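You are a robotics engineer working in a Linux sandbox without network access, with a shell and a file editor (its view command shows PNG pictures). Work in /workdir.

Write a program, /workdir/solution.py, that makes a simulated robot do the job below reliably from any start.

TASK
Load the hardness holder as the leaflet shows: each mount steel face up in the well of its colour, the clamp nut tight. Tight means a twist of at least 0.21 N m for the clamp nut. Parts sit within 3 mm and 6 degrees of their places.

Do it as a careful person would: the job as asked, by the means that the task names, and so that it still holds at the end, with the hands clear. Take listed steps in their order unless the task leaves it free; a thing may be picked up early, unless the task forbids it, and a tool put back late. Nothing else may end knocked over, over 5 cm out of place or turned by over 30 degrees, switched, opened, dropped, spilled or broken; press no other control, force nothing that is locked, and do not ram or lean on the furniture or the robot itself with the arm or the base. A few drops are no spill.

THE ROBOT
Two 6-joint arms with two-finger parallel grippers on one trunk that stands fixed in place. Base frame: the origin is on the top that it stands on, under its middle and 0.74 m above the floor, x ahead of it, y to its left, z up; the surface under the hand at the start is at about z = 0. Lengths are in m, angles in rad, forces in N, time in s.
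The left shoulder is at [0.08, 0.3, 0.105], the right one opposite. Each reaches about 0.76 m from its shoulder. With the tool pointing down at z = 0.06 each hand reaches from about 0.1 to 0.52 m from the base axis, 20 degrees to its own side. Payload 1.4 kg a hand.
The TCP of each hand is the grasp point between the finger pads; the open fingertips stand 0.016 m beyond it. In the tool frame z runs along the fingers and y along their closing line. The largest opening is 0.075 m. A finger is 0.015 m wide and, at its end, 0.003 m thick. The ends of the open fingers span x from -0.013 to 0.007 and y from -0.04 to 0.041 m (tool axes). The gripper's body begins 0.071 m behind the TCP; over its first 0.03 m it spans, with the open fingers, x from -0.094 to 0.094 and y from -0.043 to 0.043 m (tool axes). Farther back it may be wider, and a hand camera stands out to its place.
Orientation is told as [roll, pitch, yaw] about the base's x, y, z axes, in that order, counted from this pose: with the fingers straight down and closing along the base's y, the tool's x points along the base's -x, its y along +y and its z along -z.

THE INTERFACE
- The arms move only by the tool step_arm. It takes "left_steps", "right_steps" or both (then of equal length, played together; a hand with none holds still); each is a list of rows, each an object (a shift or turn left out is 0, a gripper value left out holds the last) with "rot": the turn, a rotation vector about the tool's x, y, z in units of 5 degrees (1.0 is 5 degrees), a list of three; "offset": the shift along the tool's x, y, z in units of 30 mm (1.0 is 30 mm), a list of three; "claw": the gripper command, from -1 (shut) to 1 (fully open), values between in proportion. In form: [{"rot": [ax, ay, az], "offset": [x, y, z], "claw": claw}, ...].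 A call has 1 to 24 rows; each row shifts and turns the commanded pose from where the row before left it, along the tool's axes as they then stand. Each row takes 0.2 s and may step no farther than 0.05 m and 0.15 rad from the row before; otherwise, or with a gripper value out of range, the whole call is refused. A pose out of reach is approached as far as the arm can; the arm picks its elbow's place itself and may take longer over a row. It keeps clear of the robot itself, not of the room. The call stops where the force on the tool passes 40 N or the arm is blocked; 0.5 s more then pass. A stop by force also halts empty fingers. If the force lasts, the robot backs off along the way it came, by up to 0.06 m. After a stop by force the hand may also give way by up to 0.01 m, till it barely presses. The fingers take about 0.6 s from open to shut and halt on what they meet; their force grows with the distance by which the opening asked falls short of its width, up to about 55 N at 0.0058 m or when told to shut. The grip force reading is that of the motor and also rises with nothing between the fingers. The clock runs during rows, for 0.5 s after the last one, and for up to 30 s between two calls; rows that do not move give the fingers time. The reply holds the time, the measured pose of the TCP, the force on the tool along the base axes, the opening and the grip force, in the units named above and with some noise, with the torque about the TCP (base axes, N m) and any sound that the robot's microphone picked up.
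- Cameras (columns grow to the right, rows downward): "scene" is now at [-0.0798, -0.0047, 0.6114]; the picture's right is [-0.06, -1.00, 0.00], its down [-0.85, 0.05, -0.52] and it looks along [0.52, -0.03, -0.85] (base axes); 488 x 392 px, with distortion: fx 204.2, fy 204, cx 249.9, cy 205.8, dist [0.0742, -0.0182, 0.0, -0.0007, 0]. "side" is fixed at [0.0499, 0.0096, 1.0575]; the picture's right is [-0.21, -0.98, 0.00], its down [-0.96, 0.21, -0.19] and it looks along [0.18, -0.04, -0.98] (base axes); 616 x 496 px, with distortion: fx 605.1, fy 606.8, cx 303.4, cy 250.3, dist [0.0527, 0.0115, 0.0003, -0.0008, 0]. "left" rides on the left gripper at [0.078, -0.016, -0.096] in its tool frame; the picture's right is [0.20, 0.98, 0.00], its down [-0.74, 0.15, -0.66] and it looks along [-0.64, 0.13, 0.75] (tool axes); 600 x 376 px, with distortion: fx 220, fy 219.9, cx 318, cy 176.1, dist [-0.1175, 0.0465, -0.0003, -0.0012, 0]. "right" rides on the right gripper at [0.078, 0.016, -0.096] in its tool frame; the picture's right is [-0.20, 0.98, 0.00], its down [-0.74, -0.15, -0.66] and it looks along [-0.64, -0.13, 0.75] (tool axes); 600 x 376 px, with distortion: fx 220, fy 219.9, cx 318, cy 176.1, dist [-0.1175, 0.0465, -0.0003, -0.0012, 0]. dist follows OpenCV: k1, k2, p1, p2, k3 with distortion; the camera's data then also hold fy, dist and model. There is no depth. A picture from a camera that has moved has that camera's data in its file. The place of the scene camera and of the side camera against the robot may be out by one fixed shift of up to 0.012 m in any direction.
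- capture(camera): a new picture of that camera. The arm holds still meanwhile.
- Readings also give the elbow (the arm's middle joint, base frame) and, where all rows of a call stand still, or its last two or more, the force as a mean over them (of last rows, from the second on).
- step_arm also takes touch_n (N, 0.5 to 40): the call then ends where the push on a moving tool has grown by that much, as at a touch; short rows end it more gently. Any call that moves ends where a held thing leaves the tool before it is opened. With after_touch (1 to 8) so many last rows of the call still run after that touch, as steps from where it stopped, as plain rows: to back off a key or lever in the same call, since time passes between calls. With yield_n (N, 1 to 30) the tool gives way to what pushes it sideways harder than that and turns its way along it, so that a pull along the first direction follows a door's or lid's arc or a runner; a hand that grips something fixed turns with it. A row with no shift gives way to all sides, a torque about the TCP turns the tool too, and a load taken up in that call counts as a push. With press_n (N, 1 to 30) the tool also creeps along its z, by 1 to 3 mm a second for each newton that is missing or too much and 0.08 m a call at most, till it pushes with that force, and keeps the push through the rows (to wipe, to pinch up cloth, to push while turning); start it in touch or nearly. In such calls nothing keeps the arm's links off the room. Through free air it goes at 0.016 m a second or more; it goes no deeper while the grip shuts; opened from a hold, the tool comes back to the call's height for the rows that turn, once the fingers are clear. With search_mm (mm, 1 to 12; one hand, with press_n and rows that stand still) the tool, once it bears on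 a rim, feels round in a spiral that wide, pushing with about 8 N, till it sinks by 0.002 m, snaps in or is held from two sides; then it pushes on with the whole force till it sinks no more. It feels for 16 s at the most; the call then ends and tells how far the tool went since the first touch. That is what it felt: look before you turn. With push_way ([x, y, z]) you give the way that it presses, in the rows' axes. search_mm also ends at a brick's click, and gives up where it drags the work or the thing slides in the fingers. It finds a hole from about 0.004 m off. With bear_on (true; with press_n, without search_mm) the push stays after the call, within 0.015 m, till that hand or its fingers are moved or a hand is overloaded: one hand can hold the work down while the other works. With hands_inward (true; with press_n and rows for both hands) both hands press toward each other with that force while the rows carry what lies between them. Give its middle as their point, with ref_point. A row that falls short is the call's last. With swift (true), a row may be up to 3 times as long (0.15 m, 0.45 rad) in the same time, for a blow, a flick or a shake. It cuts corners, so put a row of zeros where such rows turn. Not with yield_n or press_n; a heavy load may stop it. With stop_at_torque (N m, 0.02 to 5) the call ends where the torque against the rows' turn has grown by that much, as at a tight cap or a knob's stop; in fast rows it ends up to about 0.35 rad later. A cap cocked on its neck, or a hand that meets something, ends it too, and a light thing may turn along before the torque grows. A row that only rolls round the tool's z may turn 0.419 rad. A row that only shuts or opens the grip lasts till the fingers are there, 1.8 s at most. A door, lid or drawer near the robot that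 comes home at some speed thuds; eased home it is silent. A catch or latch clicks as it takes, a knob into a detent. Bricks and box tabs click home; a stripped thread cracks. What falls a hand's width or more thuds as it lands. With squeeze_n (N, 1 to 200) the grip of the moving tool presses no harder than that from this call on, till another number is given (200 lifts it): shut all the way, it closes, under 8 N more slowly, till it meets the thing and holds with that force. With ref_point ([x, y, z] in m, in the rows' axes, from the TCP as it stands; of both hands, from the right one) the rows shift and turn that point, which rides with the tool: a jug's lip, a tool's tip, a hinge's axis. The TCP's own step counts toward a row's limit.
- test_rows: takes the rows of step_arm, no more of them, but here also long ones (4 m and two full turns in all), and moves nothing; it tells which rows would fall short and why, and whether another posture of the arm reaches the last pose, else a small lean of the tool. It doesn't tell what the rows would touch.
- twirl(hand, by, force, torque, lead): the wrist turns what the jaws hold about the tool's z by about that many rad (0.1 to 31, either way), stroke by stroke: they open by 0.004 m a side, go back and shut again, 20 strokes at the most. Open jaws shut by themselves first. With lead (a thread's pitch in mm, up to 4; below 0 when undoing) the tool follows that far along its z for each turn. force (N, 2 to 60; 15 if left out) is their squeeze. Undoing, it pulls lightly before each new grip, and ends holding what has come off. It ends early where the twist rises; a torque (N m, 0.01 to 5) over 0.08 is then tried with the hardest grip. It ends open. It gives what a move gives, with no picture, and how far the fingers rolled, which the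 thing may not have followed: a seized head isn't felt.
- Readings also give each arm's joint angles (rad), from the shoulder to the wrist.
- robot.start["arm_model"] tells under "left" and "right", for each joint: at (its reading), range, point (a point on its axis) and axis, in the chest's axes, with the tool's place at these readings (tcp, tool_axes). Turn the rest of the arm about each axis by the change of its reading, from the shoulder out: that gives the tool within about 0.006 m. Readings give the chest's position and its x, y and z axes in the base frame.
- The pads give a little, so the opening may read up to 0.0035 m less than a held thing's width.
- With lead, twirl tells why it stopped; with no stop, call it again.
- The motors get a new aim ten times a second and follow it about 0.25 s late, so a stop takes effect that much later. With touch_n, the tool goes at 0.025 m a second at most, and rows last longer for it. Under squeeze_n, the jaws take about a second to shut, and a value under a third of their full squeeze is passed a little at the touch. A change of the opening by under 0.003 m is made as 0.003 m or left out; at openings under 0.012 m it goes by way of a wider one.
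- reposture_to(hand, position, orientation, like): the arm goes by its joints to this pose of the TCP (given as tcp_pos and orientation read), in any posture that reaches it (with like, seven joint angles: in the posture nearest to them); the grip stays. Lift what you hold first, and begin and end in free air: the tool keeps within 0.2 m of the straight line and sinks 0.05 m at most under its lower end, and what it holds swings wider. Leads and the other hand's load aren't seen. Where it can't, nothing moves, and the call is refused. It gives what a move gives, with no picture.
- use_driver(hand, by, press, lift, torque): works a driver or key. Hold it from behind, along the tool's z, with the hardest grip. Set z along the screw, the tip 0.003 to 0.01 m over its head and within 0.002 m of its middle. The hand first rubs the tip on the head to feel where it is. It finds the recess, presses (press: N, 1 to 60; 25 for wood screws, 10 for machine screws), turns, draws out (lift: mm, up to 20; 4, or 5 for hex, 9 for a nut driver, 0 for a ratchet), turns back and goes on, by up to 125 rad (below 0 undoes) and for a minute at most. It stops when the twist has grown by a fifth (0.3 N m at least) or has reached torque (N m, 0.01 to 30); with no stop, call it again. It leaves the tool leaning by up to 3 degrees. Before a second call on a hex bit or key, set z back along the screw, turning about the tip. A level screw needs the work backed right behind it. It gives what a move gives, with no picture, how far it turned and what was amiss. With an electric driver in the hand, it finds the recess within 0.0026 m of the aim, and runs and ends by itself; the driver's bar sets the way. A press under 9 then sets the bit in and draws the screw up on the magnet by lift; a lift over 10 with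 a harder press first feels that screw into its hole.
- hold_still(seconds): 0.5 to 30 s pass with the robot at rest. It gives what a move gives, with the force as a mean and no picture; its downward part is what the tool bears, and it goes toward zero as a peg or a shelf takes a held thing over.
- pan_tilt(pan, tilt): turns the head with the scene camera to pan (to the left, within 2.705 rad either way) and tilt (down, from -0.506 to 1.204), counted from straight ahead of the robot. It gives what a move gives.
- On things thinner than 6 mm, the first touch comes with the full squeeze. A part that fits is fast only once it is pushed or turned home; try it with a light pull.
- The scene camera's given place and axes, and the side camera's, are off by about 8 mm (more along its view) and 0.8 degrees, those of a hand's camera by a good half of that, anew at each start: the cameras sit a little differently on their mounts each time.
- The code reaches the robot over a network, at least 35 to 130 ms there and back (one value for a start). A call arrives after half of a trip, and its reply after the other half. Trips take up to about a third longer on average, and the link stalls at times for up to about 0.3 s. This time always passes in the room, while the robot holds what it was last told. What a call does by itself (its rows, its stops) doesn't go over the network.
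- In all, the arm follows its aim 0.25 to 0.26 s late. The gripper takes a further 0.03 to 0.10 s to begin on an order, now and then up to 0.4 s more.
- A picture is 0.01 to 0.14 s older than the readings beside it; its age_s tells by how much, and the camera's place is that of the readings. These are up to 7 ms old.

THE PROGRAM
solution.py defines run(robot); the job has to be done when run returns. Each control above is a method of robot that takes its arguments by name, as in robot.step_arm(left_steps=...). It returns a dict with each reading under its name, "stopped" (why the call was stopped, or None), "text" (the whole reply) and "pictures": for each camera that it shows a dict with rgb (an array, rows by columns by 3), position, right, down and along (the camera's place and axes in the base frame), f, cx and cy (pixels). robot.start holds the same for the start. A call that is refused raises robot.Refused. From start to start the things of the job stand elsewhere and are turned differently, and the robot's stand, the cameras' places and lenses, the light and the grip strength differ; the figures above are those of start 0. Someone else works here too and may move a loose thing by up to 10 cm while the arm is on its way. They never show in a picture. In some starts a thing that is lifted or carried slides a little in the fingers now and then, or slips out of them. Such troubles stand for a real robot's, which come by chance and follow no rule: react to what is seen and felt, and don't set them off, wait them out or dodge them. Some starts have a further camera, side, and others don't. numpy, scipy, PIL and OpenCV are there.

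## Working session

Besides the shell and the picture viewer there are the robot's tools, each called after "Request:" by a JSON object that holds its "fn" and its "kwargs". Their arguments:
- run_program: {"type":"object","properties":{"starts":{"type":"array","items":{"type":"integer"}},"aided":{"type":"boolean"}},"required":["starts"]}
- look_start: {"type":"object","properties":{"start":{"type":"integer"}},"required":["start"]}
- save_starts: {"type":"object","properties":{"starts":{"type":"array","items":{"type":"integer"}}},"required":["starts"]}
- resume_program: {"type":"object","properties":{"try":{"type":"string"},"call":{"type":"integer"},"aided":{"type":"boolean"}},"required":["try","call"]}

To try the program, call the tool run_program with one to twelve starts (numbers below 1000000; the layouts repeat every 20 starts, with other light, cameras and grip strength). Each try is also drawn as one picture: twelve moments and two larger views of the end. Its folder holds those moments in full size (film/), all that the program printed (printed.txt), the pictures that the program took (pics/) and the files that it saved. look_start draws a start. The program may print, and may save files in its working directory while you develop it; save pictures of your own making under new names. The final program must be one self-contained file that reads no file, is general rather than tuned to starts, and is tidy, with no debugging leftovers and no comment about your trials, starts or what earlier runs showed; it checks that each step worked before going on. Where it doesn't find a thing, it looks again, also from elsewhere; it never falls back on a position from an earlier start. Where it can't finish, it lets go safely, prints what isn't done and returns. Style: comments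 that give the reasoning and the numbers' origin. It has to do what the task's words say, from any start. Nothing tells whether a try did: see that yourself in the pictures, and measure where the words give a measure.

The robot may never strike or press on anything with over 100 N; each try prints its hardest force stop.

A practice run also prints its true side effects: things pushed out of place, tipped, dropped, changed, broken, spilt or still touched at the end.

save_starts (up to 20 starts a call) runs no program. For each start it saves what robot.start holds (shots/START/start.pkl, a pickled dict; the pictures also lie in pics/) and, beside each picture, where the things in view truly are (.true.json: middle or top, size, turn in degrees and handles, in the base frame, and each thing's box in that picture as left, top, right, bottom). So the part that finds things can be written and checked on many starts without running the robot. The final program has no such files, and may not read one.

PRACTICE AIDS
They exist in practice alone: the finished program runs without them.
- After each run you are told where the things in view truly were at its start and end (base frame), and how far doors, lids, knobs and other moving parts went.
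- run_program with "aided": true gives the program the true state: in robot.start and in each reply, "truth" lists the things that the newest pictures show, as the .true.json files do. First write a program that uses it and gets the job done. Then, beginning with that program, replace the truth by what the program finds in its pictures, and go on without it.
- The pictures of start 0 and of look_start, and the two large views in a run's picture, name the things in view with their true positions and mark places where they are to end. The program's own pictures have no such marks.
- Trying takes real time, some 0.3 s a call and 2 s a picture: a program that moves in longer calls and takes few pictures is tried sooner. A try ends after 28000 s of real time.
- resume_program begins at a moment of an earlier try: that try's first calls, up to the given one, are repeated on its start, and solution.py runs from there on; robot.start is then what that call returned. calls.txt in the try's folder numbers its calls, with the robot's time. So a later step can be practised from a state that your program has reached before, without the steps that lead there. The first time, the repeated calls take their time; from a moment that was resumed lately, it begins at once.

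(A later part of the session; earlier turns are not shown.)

View /workdir/v/a.png

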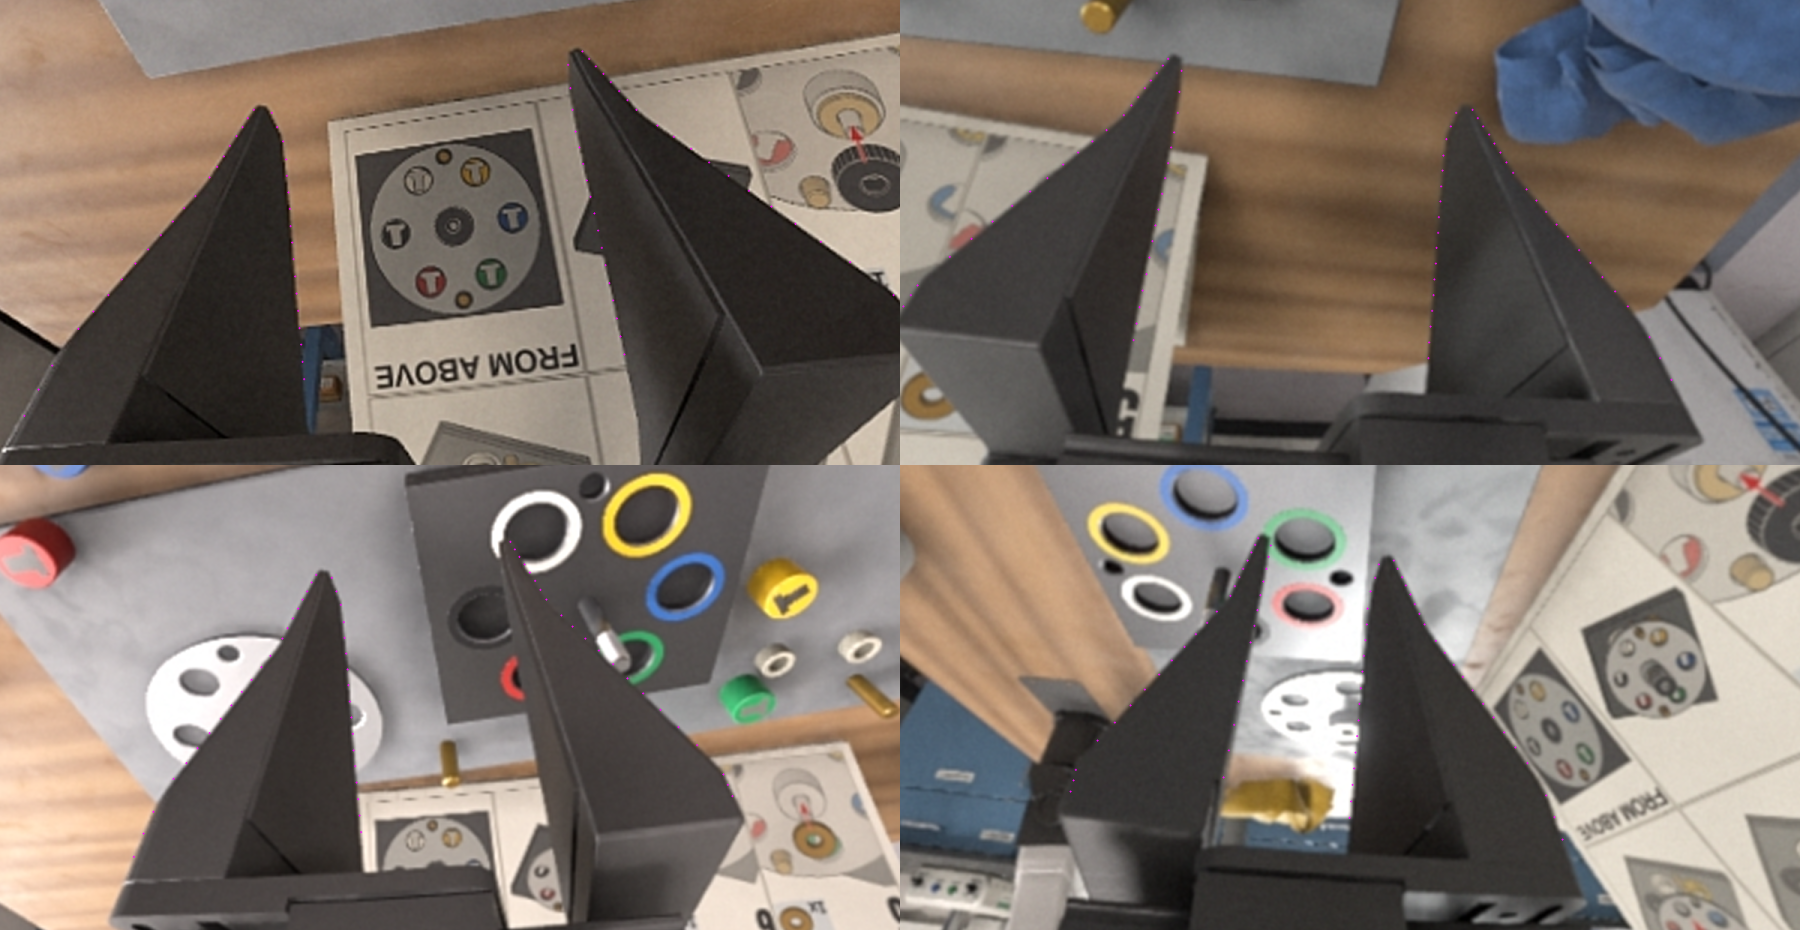

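```bash
cd /workdir && ls -la && ls runs shots v && cat kin.py explib.py
```

```text
total 112
drwxr-xr-x  7 agent agent 4096 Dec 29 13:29 .
drwxr-xr-x 22 root  root  4096 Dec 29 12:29 ..
-rw-r--r--  1 agent agent 1136 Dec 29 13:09 e2.py
-rw-r--r--  1 agent agent 1432 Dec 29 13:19 e3.py
-rw-r--r--  1 agent agent 3087 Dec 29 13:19 explib.py
-rw-r--r--  1 agent agent 1603 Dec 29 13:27 fing0.py
-rw-r--r--  1 agent agent 3651 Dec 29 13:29 fing1.py
-rw-r--r--  1 agent agent 3340 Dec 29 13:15 geo1.py
-rw-r--r--  1 agent agent 2487 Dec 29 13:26 geo10.py
-rw-r--r--  1 agent agent 1375 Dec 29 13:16 geo2.py
-rw-r--r--  1 agent agent  789 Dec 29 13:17 geo3.py
-rw-r--r--  1 agent agent 1359 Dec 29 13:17 geo4.py
-rw-r--r--  1 agent agent 1087 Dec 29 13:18 geo5.py
-rw-r--r--  1 agent agent 2280 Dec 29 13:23 geo6.py
-rw-r--r--  1 agent agent 2432 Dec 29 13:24 geo7.py
-rw-r--r--  1 agent agent 1853 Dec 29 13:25 geo8.py
-rw-r--r--  1 agent agent 3575 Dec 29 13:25 geo9.py
-rw-r--r--  1 agent agent 1483 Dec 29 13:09 kin.py
-rw-r--r--  1 agent agent 1114 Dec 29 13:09 kin0.py
-rw-r--r--  1 agent agent 1587 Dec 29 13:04 mont.py
drwxr-xr-x  2 agent agent 4096 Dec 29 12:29 pics
drwxr-xr-x 10 agent agent 4096 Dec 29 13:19 runs
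drwxr-xr-x 22 agent agent 4096 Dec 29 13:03 shots
-rw-r--r--  1 agent agent 6002 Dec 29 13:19 solution.py
drwxr-xr-x  3 agent agent 4096 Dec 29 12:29 start0
drwxr-xr-x  2 agent agent 4096 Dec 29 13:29 v
-rw-r--r--  1 agent agent 3396 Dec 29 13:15 vis0.py
runs:
002_start1
003_start0
004_start11
004_start12
004_start4
005_start16
005_start2
005_start4

shots:
0
1
10
11
12
13
14
15
16
17
18
19
2
3
4
5
6
7
8
9

v:
a.png
b.png
c.png
fing.pkl
geo1.pkl
geo2.pkl
geo3.pkl
geo6.pkl
geo7.pkl
geo8.pkl
mount.pkl
import numpy as np
from scipy.spatial.transform import Rotation as Rot
np.set_printoptions(precision=4,suppress=True,linewidth=200)
R0=np.diag([-1.,1,-1])
def rpy(o): return Rot.from_euler('xyz',o).as_matrix()@R0
def rx(a): c,s=np.cos(a),np.sin(a);return np.array([[1,0,0],[0,c,-s],[0,s,c]])
def ry(a): c,s=np.cos(a),np.sin(a);return np.array([[c,0,s],[0,1,0],[-s,0,c]])
def rz(a): c,s=np.cos(a),np.sin(a);return np.array([[c,-s,0],[s,c,0],[0,0,1]])
SIDE={'left':1,'right':-1}
def fk(h,q,full=False):
    p=np.array([0.06,0.3*SIDE[h],0.105]);R=np.eye(3);P=[];A=[]
    for a,f,ax,l in zip(q,(rz,ry,ry,ry,rx,rz),(2,1,1,1,0,2),([.02,0,0],[0,0,.264],[.245,0,.06],[0,0,-.074],[0,0,0],[-.044,0,-.1663])):
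        P.append(p);A.append(R[:,ax]);R=R@f(a);p=p+R@l
    if full: return p,R@R0,np.array(P),np.array(A)
    return p,R@R0
def ik(h,p,R):
    W=p-R@[.044,0,.1663]-[0.06,0.3*SIDE[h],0.105]
    a1=np.arctan2(W[1],W[0])
    ph,a5,a6=Rot.from_matrix(rz(-a1)@R@R0).as_euler('YXZ')
    u=np.hypot(W[0],W[1])-.02+.074*np.sin(ph);v=W[2]+.074*np.cos(ph)
    L1=.264;L2=np.hypot(.245,.06);d=np.hypot(u,v)
    a2=np.arctan2(u,v)-np.arccos((L1*L1+d*d-L2*L2)/(2*L1*d))
    a3=np.arccos((d*d-L1*L1-L2*L2)/(2*L1*L2))-np.arctan2(.245,.06)
    return np.array([a1,a2,a3,ph-a2-a3,a5,a6])
def meas(r,h): return np.array(r[h+'_tcp_pos']),rpy(r[h+'_orientation'])
def joints(r,h):
    j=r[h+'_joint angles'];s=SIDE[h]
    return np.array([-s*j[0],j[1],j[3]-np.pi/2,j[4]-np.pi/2,s*(j[5]-np.pi/2),s*j[6]])
import pickle,time
LOG=[]
LO=np.array([-2.5,-1.5,-1.53,-3.10,-1.5,-2.05]);HI=np.array([2.5,2.05,1.48,-0.036,1.5,2.05])
def ok(q,m=0.08): return np.all(np.isfinite(q)) and np.all(q>LO+m) and np.all(q<HI-m)
class Arm:
    def __init__(s,robot,h):
        s.r=robot;s.h=h
        s.p,s.R=meas(robot.start,h);s.last=robot.start
    def rowsto(s,poses,claw=None):
        rows=[]
        for p,R in poses:
            r={'offset':list(s.R.T@(p-s.p)/0.03),'rot':list(Rot.from_matrix(s.R.T@R).as_rotvec()/np.radians(5))}
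            if claw is not None:r['claw']=claw
            rows.append(r);s.p,s.R=p,R
        return rows
    def send(s,rows,tag='',**k):
        r=s.r.step_arm(**{s.h+'_steps':rows},**k);s.last=r
        LOG.append(('go',s.h,s.p,s.R,{a:b for a,b in r.items() if a!='truth'},tag,len(rows)))
        if r['stopped']: print('STOP',r['stopped'])
        return r
    def goq(s,q,tag='',step=0.035,hold=0,claw=None,**k):
        q0=ik(s.h,s.p,s.R);n=1
        while 1:
            P=[fk(s.h,q0+(q-q0)*i/n) for i in range(n+1)]
            if all(np.linalg.norm(a[0]-b[0])<step and Rot.from_matrix(a[1].T@b[1]).magnitude()<0.14 for a,b in zip(P,P[1:])):break
            n+=1
        P=P[1:]+[P[-1]]*hold
        while P:
            r=s.send(s.rowsto(P[:24],claw),tag,**k);P=P[24:]
        return r
    def go(s,p,o,tag='',step=0.03,claw=None,hold=0,**k):
        p=np.array(p,float);R=rpy(np.radians(o)) if np.ndim(o)==1 else o
        rv=Rot.from_matrix(s.R.T@R).as_rotvec()
        n=max(1,int(np.ceil(max(np.linalg.norm(p-s.p)/step,np.linalg.norm(rv)/0.12))))
        P=[(s.p+(p-s.p)*i/n,s.R@Rot.from_rotvec(rv*i/n).as_matrix()) for i in range(1,n+1)]
        P+=[P[-1]]*hold
        while P:
            r=s.send(s.rowsto(P[:24],claw),tag,**k);P=P[24:]
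        return r
    def q(s): return ik(s.h,*meas(s.last,s.h))
    def cap(s,tag='',c=None):
        c=c or s.h
        r=s.r.capture(camera=c);LOG.append(('cap',c,r,s.last,tag));return r
    lag=None
    def mv(s,q,tag='',step=0.04,hold=2,claw=None,**k):
        if s.lag is None: s.lag=np.array([[5,20,22,27,22,22],[-6,-28,-22,-29,-22,-22]])*1e-3
        q0=s.q();c0=ik(s.h,s.p,s.R);dq=q-q0;mov=np.abs(dq)>1.2e-3
        comp=np.where(mov,np.where(dq>0,s.lag[0],s.lag[1]),c0-q0)
        way=[c0,q0+comp,np.where(mov,q,q0)+comp];P=[]
        if np.abs(dq).max()<.03: way.pop(1)
        for a,b in zip(way,way[1:]):
            n=1
            while 1:
                Q=[fk(s.h,a+(b-a)*i/n) for i in range(n+1)]
                if all(np.linalg.norm(a[0]-b[0])<step and Rot.from_matrix(a[1].T@b[1]).magnitude()<0.145 for a,b in zip(Q,Q[1:])):break
                n+=1
            P+=Q[1:]
        P+=[P[-1]]*hold
        while P:
            r=s.send(s.rowsto(P[:24],claw),tag,**k);P=P[24:]
        q1=s.q();l=way[-1]-q1
        for j in range(6):
            if mov[j] and (q1-q0)[j]*np.sign(dq[j])>.003: i=int(dq[j]<0);s.lag[i,j]+=.6*(l[j]-s.lag[i,j])
            elif mov[j] and abs(dq[j])>.002: i=int(dq[j]<0);s.lag[i,j]+=.6*(l[j]-s.lag[i,j])
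        LOG.append(('mv',s.h,q0,q,q1,way[-1],tag))
        return r
```

```bash
cd /workdir && cat mont.py vis0.py geo1.py fing1.py
```

```text
import cv2,numpy as np,pickle,sys
def load(i): return pickle.load(open(f'/workdir/shots/{i}/start.pkl','rb'))
def montage(ims,cols,path,scale=1,labels=None):
    H=max(i.shape[0] for i in ims);W=max(i.shape[1] for i in ims)
    rows=(len(ims)+cols-1)//cols
    M=np.zeros((rows*H,cols*W,3),np.uint8)
    for k,i in enumerate(ims):
        M[k//cols*H:k//cols*H+i.shape[0],k%cols*W:k%cols*W+i.shape[1]]=i
    if scale!=1: M=cv2.resize(M,None,fx=scale,fy=scale,interpolation=cv2.INTER_CUBIC if scale>1 else cv2.INTER_AREA)
    if labels:
        for k,l in enumerate(labels):
            cv2.putText(M,str(l),(int(k%cols*W*scale)+4,int(k//cols*H*scale)+16),0,0.55,(255,255,0),2)
    cv2.imwrite(path,M[...,::-1])
import json,glob
def truth(i):
    out={}
    for f in glob.glob(f'/workdir/shots/{i}/pics/*.true.json'):
        for t in json.load(open(f))['things']:
            out[(t['name'],tuple(t['centre']))]=t
    return list(out.values())
def proj(p,P):
    P=np.asarray(P,float).reshape(-1,3)-p['position']
    x=P@p['right'];y=P@p['down'];z=P@p['along']
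    x=x/z;y=y/z;k1,k2,p1,p2,k3=p['dist'];r2=x*x+y*y
    f=1+k1*r2+k2*r2*r2+k3*r2**3
    xd=x*f+2*p1*x*y+p2*(r2+2*x*x);yd=y*f+p1*(r2+2*y*y)+2*p2*x*y
    return np.stack([p['f']*xd+p['cx'],p['fy']*yd+p['cy']],1)
def ortho(p,x0=0.05,x1=0.5,y0=-0.5,y1=0.36,z=0.02,res=0.001):
    X,Y=np.meshgrid(np.arange(x1,x0,-res),np.arange(y1,y0,-res),indexing='ij')
    uv=proj(p,np.stack([X.ravel(),Y.ravel(),np.full(X.size,z)],1)).astype(np.float32).reshape(X.shape+(2,))
    return cv2.remap(p['rgb'],uv[...,0],uv[...,1],cv2.INTER_CUBIC)
import cv2,pickle
from kin import *
from mont import montage
def rod(v): return cv2.Rodrigues(np.asarray(v,float))[0]
class View:
    def __init__(s,pic):
        s.pic=pic;s.rgb=pic['rgb'];s.img=cv2.GaussianBlur(s.rgb.astype(np.float32),(0,0),0.7)
        s.t=np.array(pic['position'],float);s.R=Rot.from_matrix(np.array([pic['right'],pic['down'],pic['along']]).T).as_matrix()
        s.h,s.w=s.rgb.shape[:2]
    def pix(s,P):
        p=s.pic;z=np.maximum(P[...,2],1e-3);x=P[...,0]/z;y=P[...,1]/z
        k1,k2,p1,p2,k3=p['dist'];r2=x*x+y*y;f=1+r2*(k1+r2*(k2+r2*k3))
        return np.stack([p['f']*(x*f+2*p1*x*y+p2*(r2+2*x*x))+p['cx'],p['fy']*(y*f+p1*(r2+2*y*y)+2*p2*x*y)+p['cy']],-1)
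    def ray(s,uv):
        p=s.pic;K=np.array([[p['f'],0,p['cx']],[0,p['fy'],p['cy']],[0,0,1]])
        x=cv2.undistortPointsIter(np.asarray(uv,float).reshape(-1,1,2),K,np.array(p['dist'],float),None,None,(3,50,1e-9))[:,0]
        return np.c_[x,np.ones(len(x))]
    def sample(s,uv):
        uv=np.clip(uv,-1e4,1e4).astype(np.float32);return cv2.remap(s.img,uv[...,0],uv[...,1],cv2.INTER_LINEAR,borderMode=cv2.BORDER_REPLICATE)
    def normals(s,P,T):
        uv=s.pix(P);d=s.pix(P+1e-4*T)-uv;d/=np.linalg.norm(d,axis=1)[:,None]+1e-12
        return uv,np.c_[-d[:,1],d[:,0]]
    def inside(s,uv,m=3): return (uv[:,0]>m)&(uv[:,0]<s.w-1-m)&(uv[:,1]>m)&(uv[:,1]<s.h-1-m)
def circ(c,r,n=40):
    a=np.arange(n)*2*np.pi/n;u=np.c_[np.cos(a),np.sin(a),0*a]
    return np.array(c)+r*u,np.c_[-u[:,1],u[:,0],0*a]
def line(a,b,n=20):
    a=np.array(a,float);b=np.array(b,float);return a+np.linspace(.03,.97,n)[:,None]*(b-a),np.tile((b-a)/np.linalg.norm(b-a),(n,1))
def edges(v,uv,n,C,reach):
    o=np.arange(-reach-1,reach+1.01,.5)
    S=v.sample(uv[:,None]+o[None,:,None]*n[:,None]);D=S[:,2:]-S[:,:-2];o=o[1:-1]
    k=np.linalg.norm(C,axis=1)
    g=np.where(k[:,None]>0,np.einsum('ijk,ik->ij',D,C/(k[:,None]+1e-9)),np.linalg.norm(D,axis=2))
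    m=g[:,1:-1];pk=(m>=g[:,:-2])&(m>g[:,2:])&(m>0)
    sc=np.where(pk,np.sqrt(np.abs(m))*np.exp(-.5*(o[1:-1]/reach)**2),0);j=sc.argmax(1)+1;i=np.arange(len(j))
    a,b,c=g[i,j-1],g[i,j],g[i,j+1]
    d=o[j]+.25*np.clip((a-c)/(a-2*b+c-1e-6),-1,1)
    return d,np.where(sc.max(1)>0,b,0)
def fit(v,shape,x,sig,reaches=(8,5,3,2,2),mask=None,x0=None):
    x=np.array(x,float);x0=x.copy() if x0 is None else x0;sig=np.array(sig,float)
    for reach in reaches:
        P,T,C=shape(x);uv,n=v.normals(P,T);ok=v.inside(uv)&(P[:,2]>.02)
        if mask is not None: ok&=mask[np.clip(uv[:,1],0,v.h-1).astype(int),np.clip(uv[:,0],0,v.w-1).astype(int)]==0
        d,g=edges(v,uv,n,C,reach);w0=ok*g*g/(g*g+100)*(g>3);tg=(uv*n).sum(1)+d
        f=lambda x:(v.pix(shape(x)[0])*n).sum(1)
        f0=f(x);J=np.stack([(f(x+1e-3*e)-f0)*1e3 for e in np.diag(sig)],1);z=np.zeros(len(x))
        for sc in (reach*.6,reach*.4,reach*.25,reach*.25):
            r=tg-f0-J@z;w=w0/(1+(r/sc)**2)**2
            H=J.T@(J*w[:,None])+np.eye(len(x))
            z=z+np.linalg.solve(H,J.T@(w*r)-z-(x-x0)/sig)
        x=x+z*sig
    r=tg-f0-J@z
    return x,dict(r=r,w=w,ok=ok,g=g,uv=uv+d[:,None]*n,n=n,H=H,good=ok&(np.abs(r)<.8)&(g>4))
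def draw(v,pts,scale=3,col=(255,0,255),im=None):
    if im is None: im=cv2.resize(v.rgb,None,fx=scale,fy=scale,interpolation=cv2.INTER_CUBIC)
    for p in pts:
        if np.all(np.abs(p)<3000): cv2.circle(im,(int((p[0]+.5)*scale),int((p[1]+.5)*scale)),1,col,-1)
    return im
from vis0 import *
import sys
COL=dict(green=(60,160,90),blue=(70,120,200),yellow=(240,200,60),white=(240,240,240),black=None,red=(210,70,70))
def holder(g):
    Rw,ro,ri,zr,zt,px,pr=g[:7]
    P=[];T=[];C=[];G=[]
    def add(pt,c,k):
        P.append(pt[0]);T.append(pt[1]);C.append(np.tile(c,(len(pt[0]),1)));G.extend([k]*len(pt[0]))
    for i,(k,c) in enumerate(COL.items()):
        a=np.radians(30+60*i);ctr=[Rw*np.cos(a),Rw*np.sin(a),zr]
        c=np.zeros(3) if c is None else np.array(c)-80.
        add(circ(ctr,ro,48),-c,k+'o');add(circ(ctr,ri,40),c,k+'i')
    for s in(1,-1): add(circ([s*px,0,zt],pr,20),np.ones(3),'pin')
    K=[[.08,.085,zt],[-.08,.085,zt],[-.08,-.085,zt],[.08,-.085,zt]]
    for i in range(4): add(line(K[i],K[(i+1)%4],30),np.zeros(3),'edge')
    return np.vstack(P),np.vstack(T),np.vstack(C),np.array(G)
g0=np.array([.055,.0215,.016,.03,.03,.066,.007])
def gmask(h):
    m=np.zeros((376,600),np.uint8)
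    if h=='right': poly=[[(262,140),(280,180),(285,280),(150,300),(185,240)],[(385,120),(535,245),(480,330),(410,300),(380,170)],[(150,275),(490,290),(490,376),(190,376)]]
    else: poly=[[(258,122),(135,235),(175,300),(240,290),(268,170)],[(375,143),(445,215),(475,290),(352,270),(358,180)],[(165,275),(475,255),(430,376),(190,376)]]
    for p in poly: cv2.fillPoly(m,[np.array(p)],1)
    return cv2.dilate(m,np.ones((15,15),np.uint8))
def campose(v,x): return v.R@rod(x[:3]),v.t+x[3:6]
def coarse(v,P,T,C,mask,rng=40):
    best=(-1,)
    im=cv2.GaussianBlur(v.img,(0,0),1.2);gx=cv2.Sobel(im,-1,1,0)/8;gy=cv2.Sobel(im,-1,0,1)/8
    gx[mask>0]=0;gy[mask>0]=0
    nm=np.sqrt((gx**2+gy**2).sum(2))[...,None]+6
    G=np.pad(np.dstack([gx/nm,gy/nm]),((2*rng,2*rng),(2*rng,2*rng),(0,0)))
    k=np.linalg.norm(C,axis=1)>0;P,T,C=P[k][::2],T[k][::2],C[k][::2];C=C/np.linalg.norm(C,axis=1)[:,None]
    for a in np.radians([-5,-2.5,0,2.5,5]):
        R=v.R@rod([0,0,a]);uv,n=v.normals((P-v.t)@R,T@R);ok=v.inside(uv,-rng+1)
        S=np.zeros((2*rng+1,2*rng+1),np.float32)
        for u,nn,c in zip(np.round(uv[ok]).astype(int),n[ok],C[ok]):
            S+=G[u[1]+rng:u[1]+3*rng+1,u[0]+rng:u[0]+3*rng+1]@np.r_[nn[0]*c,nn[1]*c].astype(np.float32)
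        j=np.unravel_index(S.argmax(),S.shape)
        if S.max()>best[0]:
            uu=uv[ok];best=(S.max(),a,uu,uu+[j[1]-rng,j[0]-rng])
    A=v.ray(best[2]);B=v.ray(best[3]);A/=np.linalg.norm(A,axis=1)[:,None];B/=np.linalg.norm(B,axis=1)[:,None]
    return (Rot.from_rotvec([0,0,best[1]])*Rot.align_vectors(A,B)[0]).as_rotvec()
def loadrun(path):
    L=pickle.load(open(path,'rb'));st=L[0][1]
    H=np.array([t['centre'] for t in st['truth'] if t['name']=='holder base'][0]);H[2]=0
    return L,H
if __name__=='__main__':
  out=[];ims=[]
  for s in(4,11,12):
    L,H=loadrun(f'runs/004_start{s}/log.pkl')
    P,T,C,G=holder(g0);P=P+H
    for e in L:
        if e[0]!='cap':continue
        h=e[1];v=View(e[2]['pictures'][h]);m=gmask(h)
        x=np.r_[coarse(v,P,T,C,m),0,0,0]
        def shape(x):
            R,t=campose(v,x);return (P-t)@R,T@R,C
        x,f=fit(v,shape,x,[.05]*3+[.01]*3,(10,8,6,4,3,2,2),m)
        out.append((s,h,H,e,x,f))
        if len(out)%17==3: ims.append(draw(v,v.pix(shape(x)[0]),1))
    print(s,[f"{o[5]['good'].sum()/o[5]['ok'].sum():.2f}" for o in out if o[0]==s])
  pickle.dump(out,open('v/geo1.pkl','wb'));montage(ims[:9],3,'v/a.png')
from geo1 import *
from mont import load
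import glob
np.set_printoptions(precision=1)
M=pickle.load(open('v/mount.pkl','rb'))
# per finger: tip outer, kink1, kink2, base outer, far tip corner, far low, near tip inner, near inner low   (y outward from pad plane)
V0=np.array([[[6,2,14.5],[6,6.5,-14],[6.5,23.5,-54],[6.5,24,-63],[-3,0.3,11],[-42,3,-45],[6,0,15],[7,4.5,-62]]]*2)*1e-3
SEG=[(1,0,8,.05,.9),(2,1,10,.1,.9),(3,2,3,.2,.8),(4,5,14,.05,.9),(6,4,3,.15,.85)]
def model(V,h,gap):
    P=[];T=[]
    for f,s in enumerate((1,-1)):
        W=(V[f]+[0,gap/2,0])*[1,-s*SIDE[h],1]
        for a,b,n,u0,u1 in SEG:
            if f==0 and a in(4,6) and gap<.06: continue
            if f==1 and gap<.02 and a in (4,6): continue
            P.append(W[a]+np.linspace(u0,u1,n)[:,None]*(W[b]-W[a]));T.append(np.tile(W[b]-W[a],(n,1)))
        if f==0 and .01<gap<.031:
            P.append(W[6]+np.linspace(.03,.9,14)[:,None]*(W[7]-W[6]));T.append(np.tile(W[7]-W[6],(14,1)))
    return np.vstack(P),np.vstack(T)
def tocam(h,x,P,T):
    R=M[h][0]@rod(x[:3]);return (P-np.array([.078,-.016*SIDE[h],-.096])-x[3:])@R,T@R
def search(h,pics,V):
    g=np.arange(-.014,.0141,.002);X=np.stack(np.meshgrid(g,g,g),-1).reshape(-1,3);S=0
    for v,gap in pics[:6]:
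        im=cv2.GaussianBlur(v.img,(0,0),1.2);gx=cv2.Sobel(im,-1,1,0)/8;gy=cv2.Sobel(im,-1,0,1)/8
        P,T=tocam(h,np.zeros(6),*model(V,h,gap));n=v.normals(P,T)[1]
        uv=v.pix(P[None]-(X@M[h][0])[:,None]).astype(np.float32)
        e=np.linalg.norm(cv2.remap(gx,uv[...,0],uv[...,1],1)*n[:,:1]+cv2.remap(gy,uv[...,0],uv[...,1],1)*n[:,1:],axis=2)
        S=S+(e/(e+6)).mean(1)
    return np.r_[0,0,0,X[S.argmax()]]
if __name__=='__main__':
  G=[]
  for i in range(20):
    for h in('left','right'):G.append([h,[(View(load(i)['pictures'][h]),.075)],f's{i}'])
  for fn in sorted(glob.glob('runs/00[45]*/log.pkl')):
    L=pickle.load(open(fn,'rb'))
    for h in('left','right'):G.append([h,[(View(e[2]['pictures'][h]),e[3][h+'_finger_gap']) for e in L if e[0]=='cap' and e[1]==h][:(18 if '005' in fn else 5)],fn[5:-8]])
  V=V0.copy();X=[search(g[0],g[1],V) for g in G];sig=np.r_[[.006]*3,[.004]*3]
  for reach in(5,4,3,3,2,2,2,2):
    HH=np.eye(48)/.002**2;bb=-(V-V0).ravel()/.002**2;keep=[];ql=[]
    for (h,pics,_),x in zip(G,X):
        Jx=[];Jv=[];r=[];w=[]
        for v,gap in pics:
            P,T=tocam(h,x,*model(V,h,gap));uv,n=v.normals(P,T);d,g=edges(v,uv,n,0*P,reach)
            F=lambda x,V:(v.pix(tocam(h,x,*model(V,h,gap))[0])*n).sum(1)
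            f0=F(x,V);Jx.append(np.stack([(F(x+1e-5*k,V)-f0)*1e5 for k in np.eye(6)],1));Jv.append(np.stack([(F(x,V+1e-5*k.reshape(V.shape))-f0)*1e5 for k in np.eye(48)],1))
            r.append(d);w.append(g*g/(g*g+100)/(1+(d/(reach*.35))**2)**2*4/len(pics)**.5)
        Jx,Jv,r,w=np.vstack(Jx),np.vstack(Jv),np.concatenate(r),np.concatenate(w)[:,None]
        A=np.linalg.inv(Jx.T@(w*Jx)+np.diag(1/sig**2));B=Jx.T@(w*Jv);c=Jx.T@(w[:,0]*r)-x/sig**2
        HH+=Jv.T@(w*Jv)-B.T@A@B;bb+=Jv.T@(w[:,0]*r)-B.T@A@c;keep.append((A,B,c));ql.append(np.mean(np.abs(r)<.6))
    dv=np.linalg.solve(HH,bb);V+=dv.reshape(V.shape)
    X=[x+A@(c-B@dv) for x,(A,B,c) in zip(X,keep)];print(reach,np.mean(ql).round(2),np.min(ql).round(2))
  print(V*1e3);X=np.array(X);print(X[:40].mean(0)*1e3,X[:40].std(0)*1e3,np.abs(X[:40]).max(0)*1e3)
  for g,x,q in zip(G,X,ql):
    if g[2] in('s2','s4','s16') or '005' in g[2]:print(g[2],g[0],x*1e3,round(q,2))
  pickle.dump(V,open('v/fing.pkl','wb'))
  montage([draw(G[i][1][k][0],G[i][1][k][0].pix(tocam(G[i][0],X[i],*model(V,G[i][0],G[i][1][k][1]))[0]),3)[330:950,400:1600] for i,k in((3,0),(8,0),(-1,3),(-2,4))],2,'v/a.png',.75)
```

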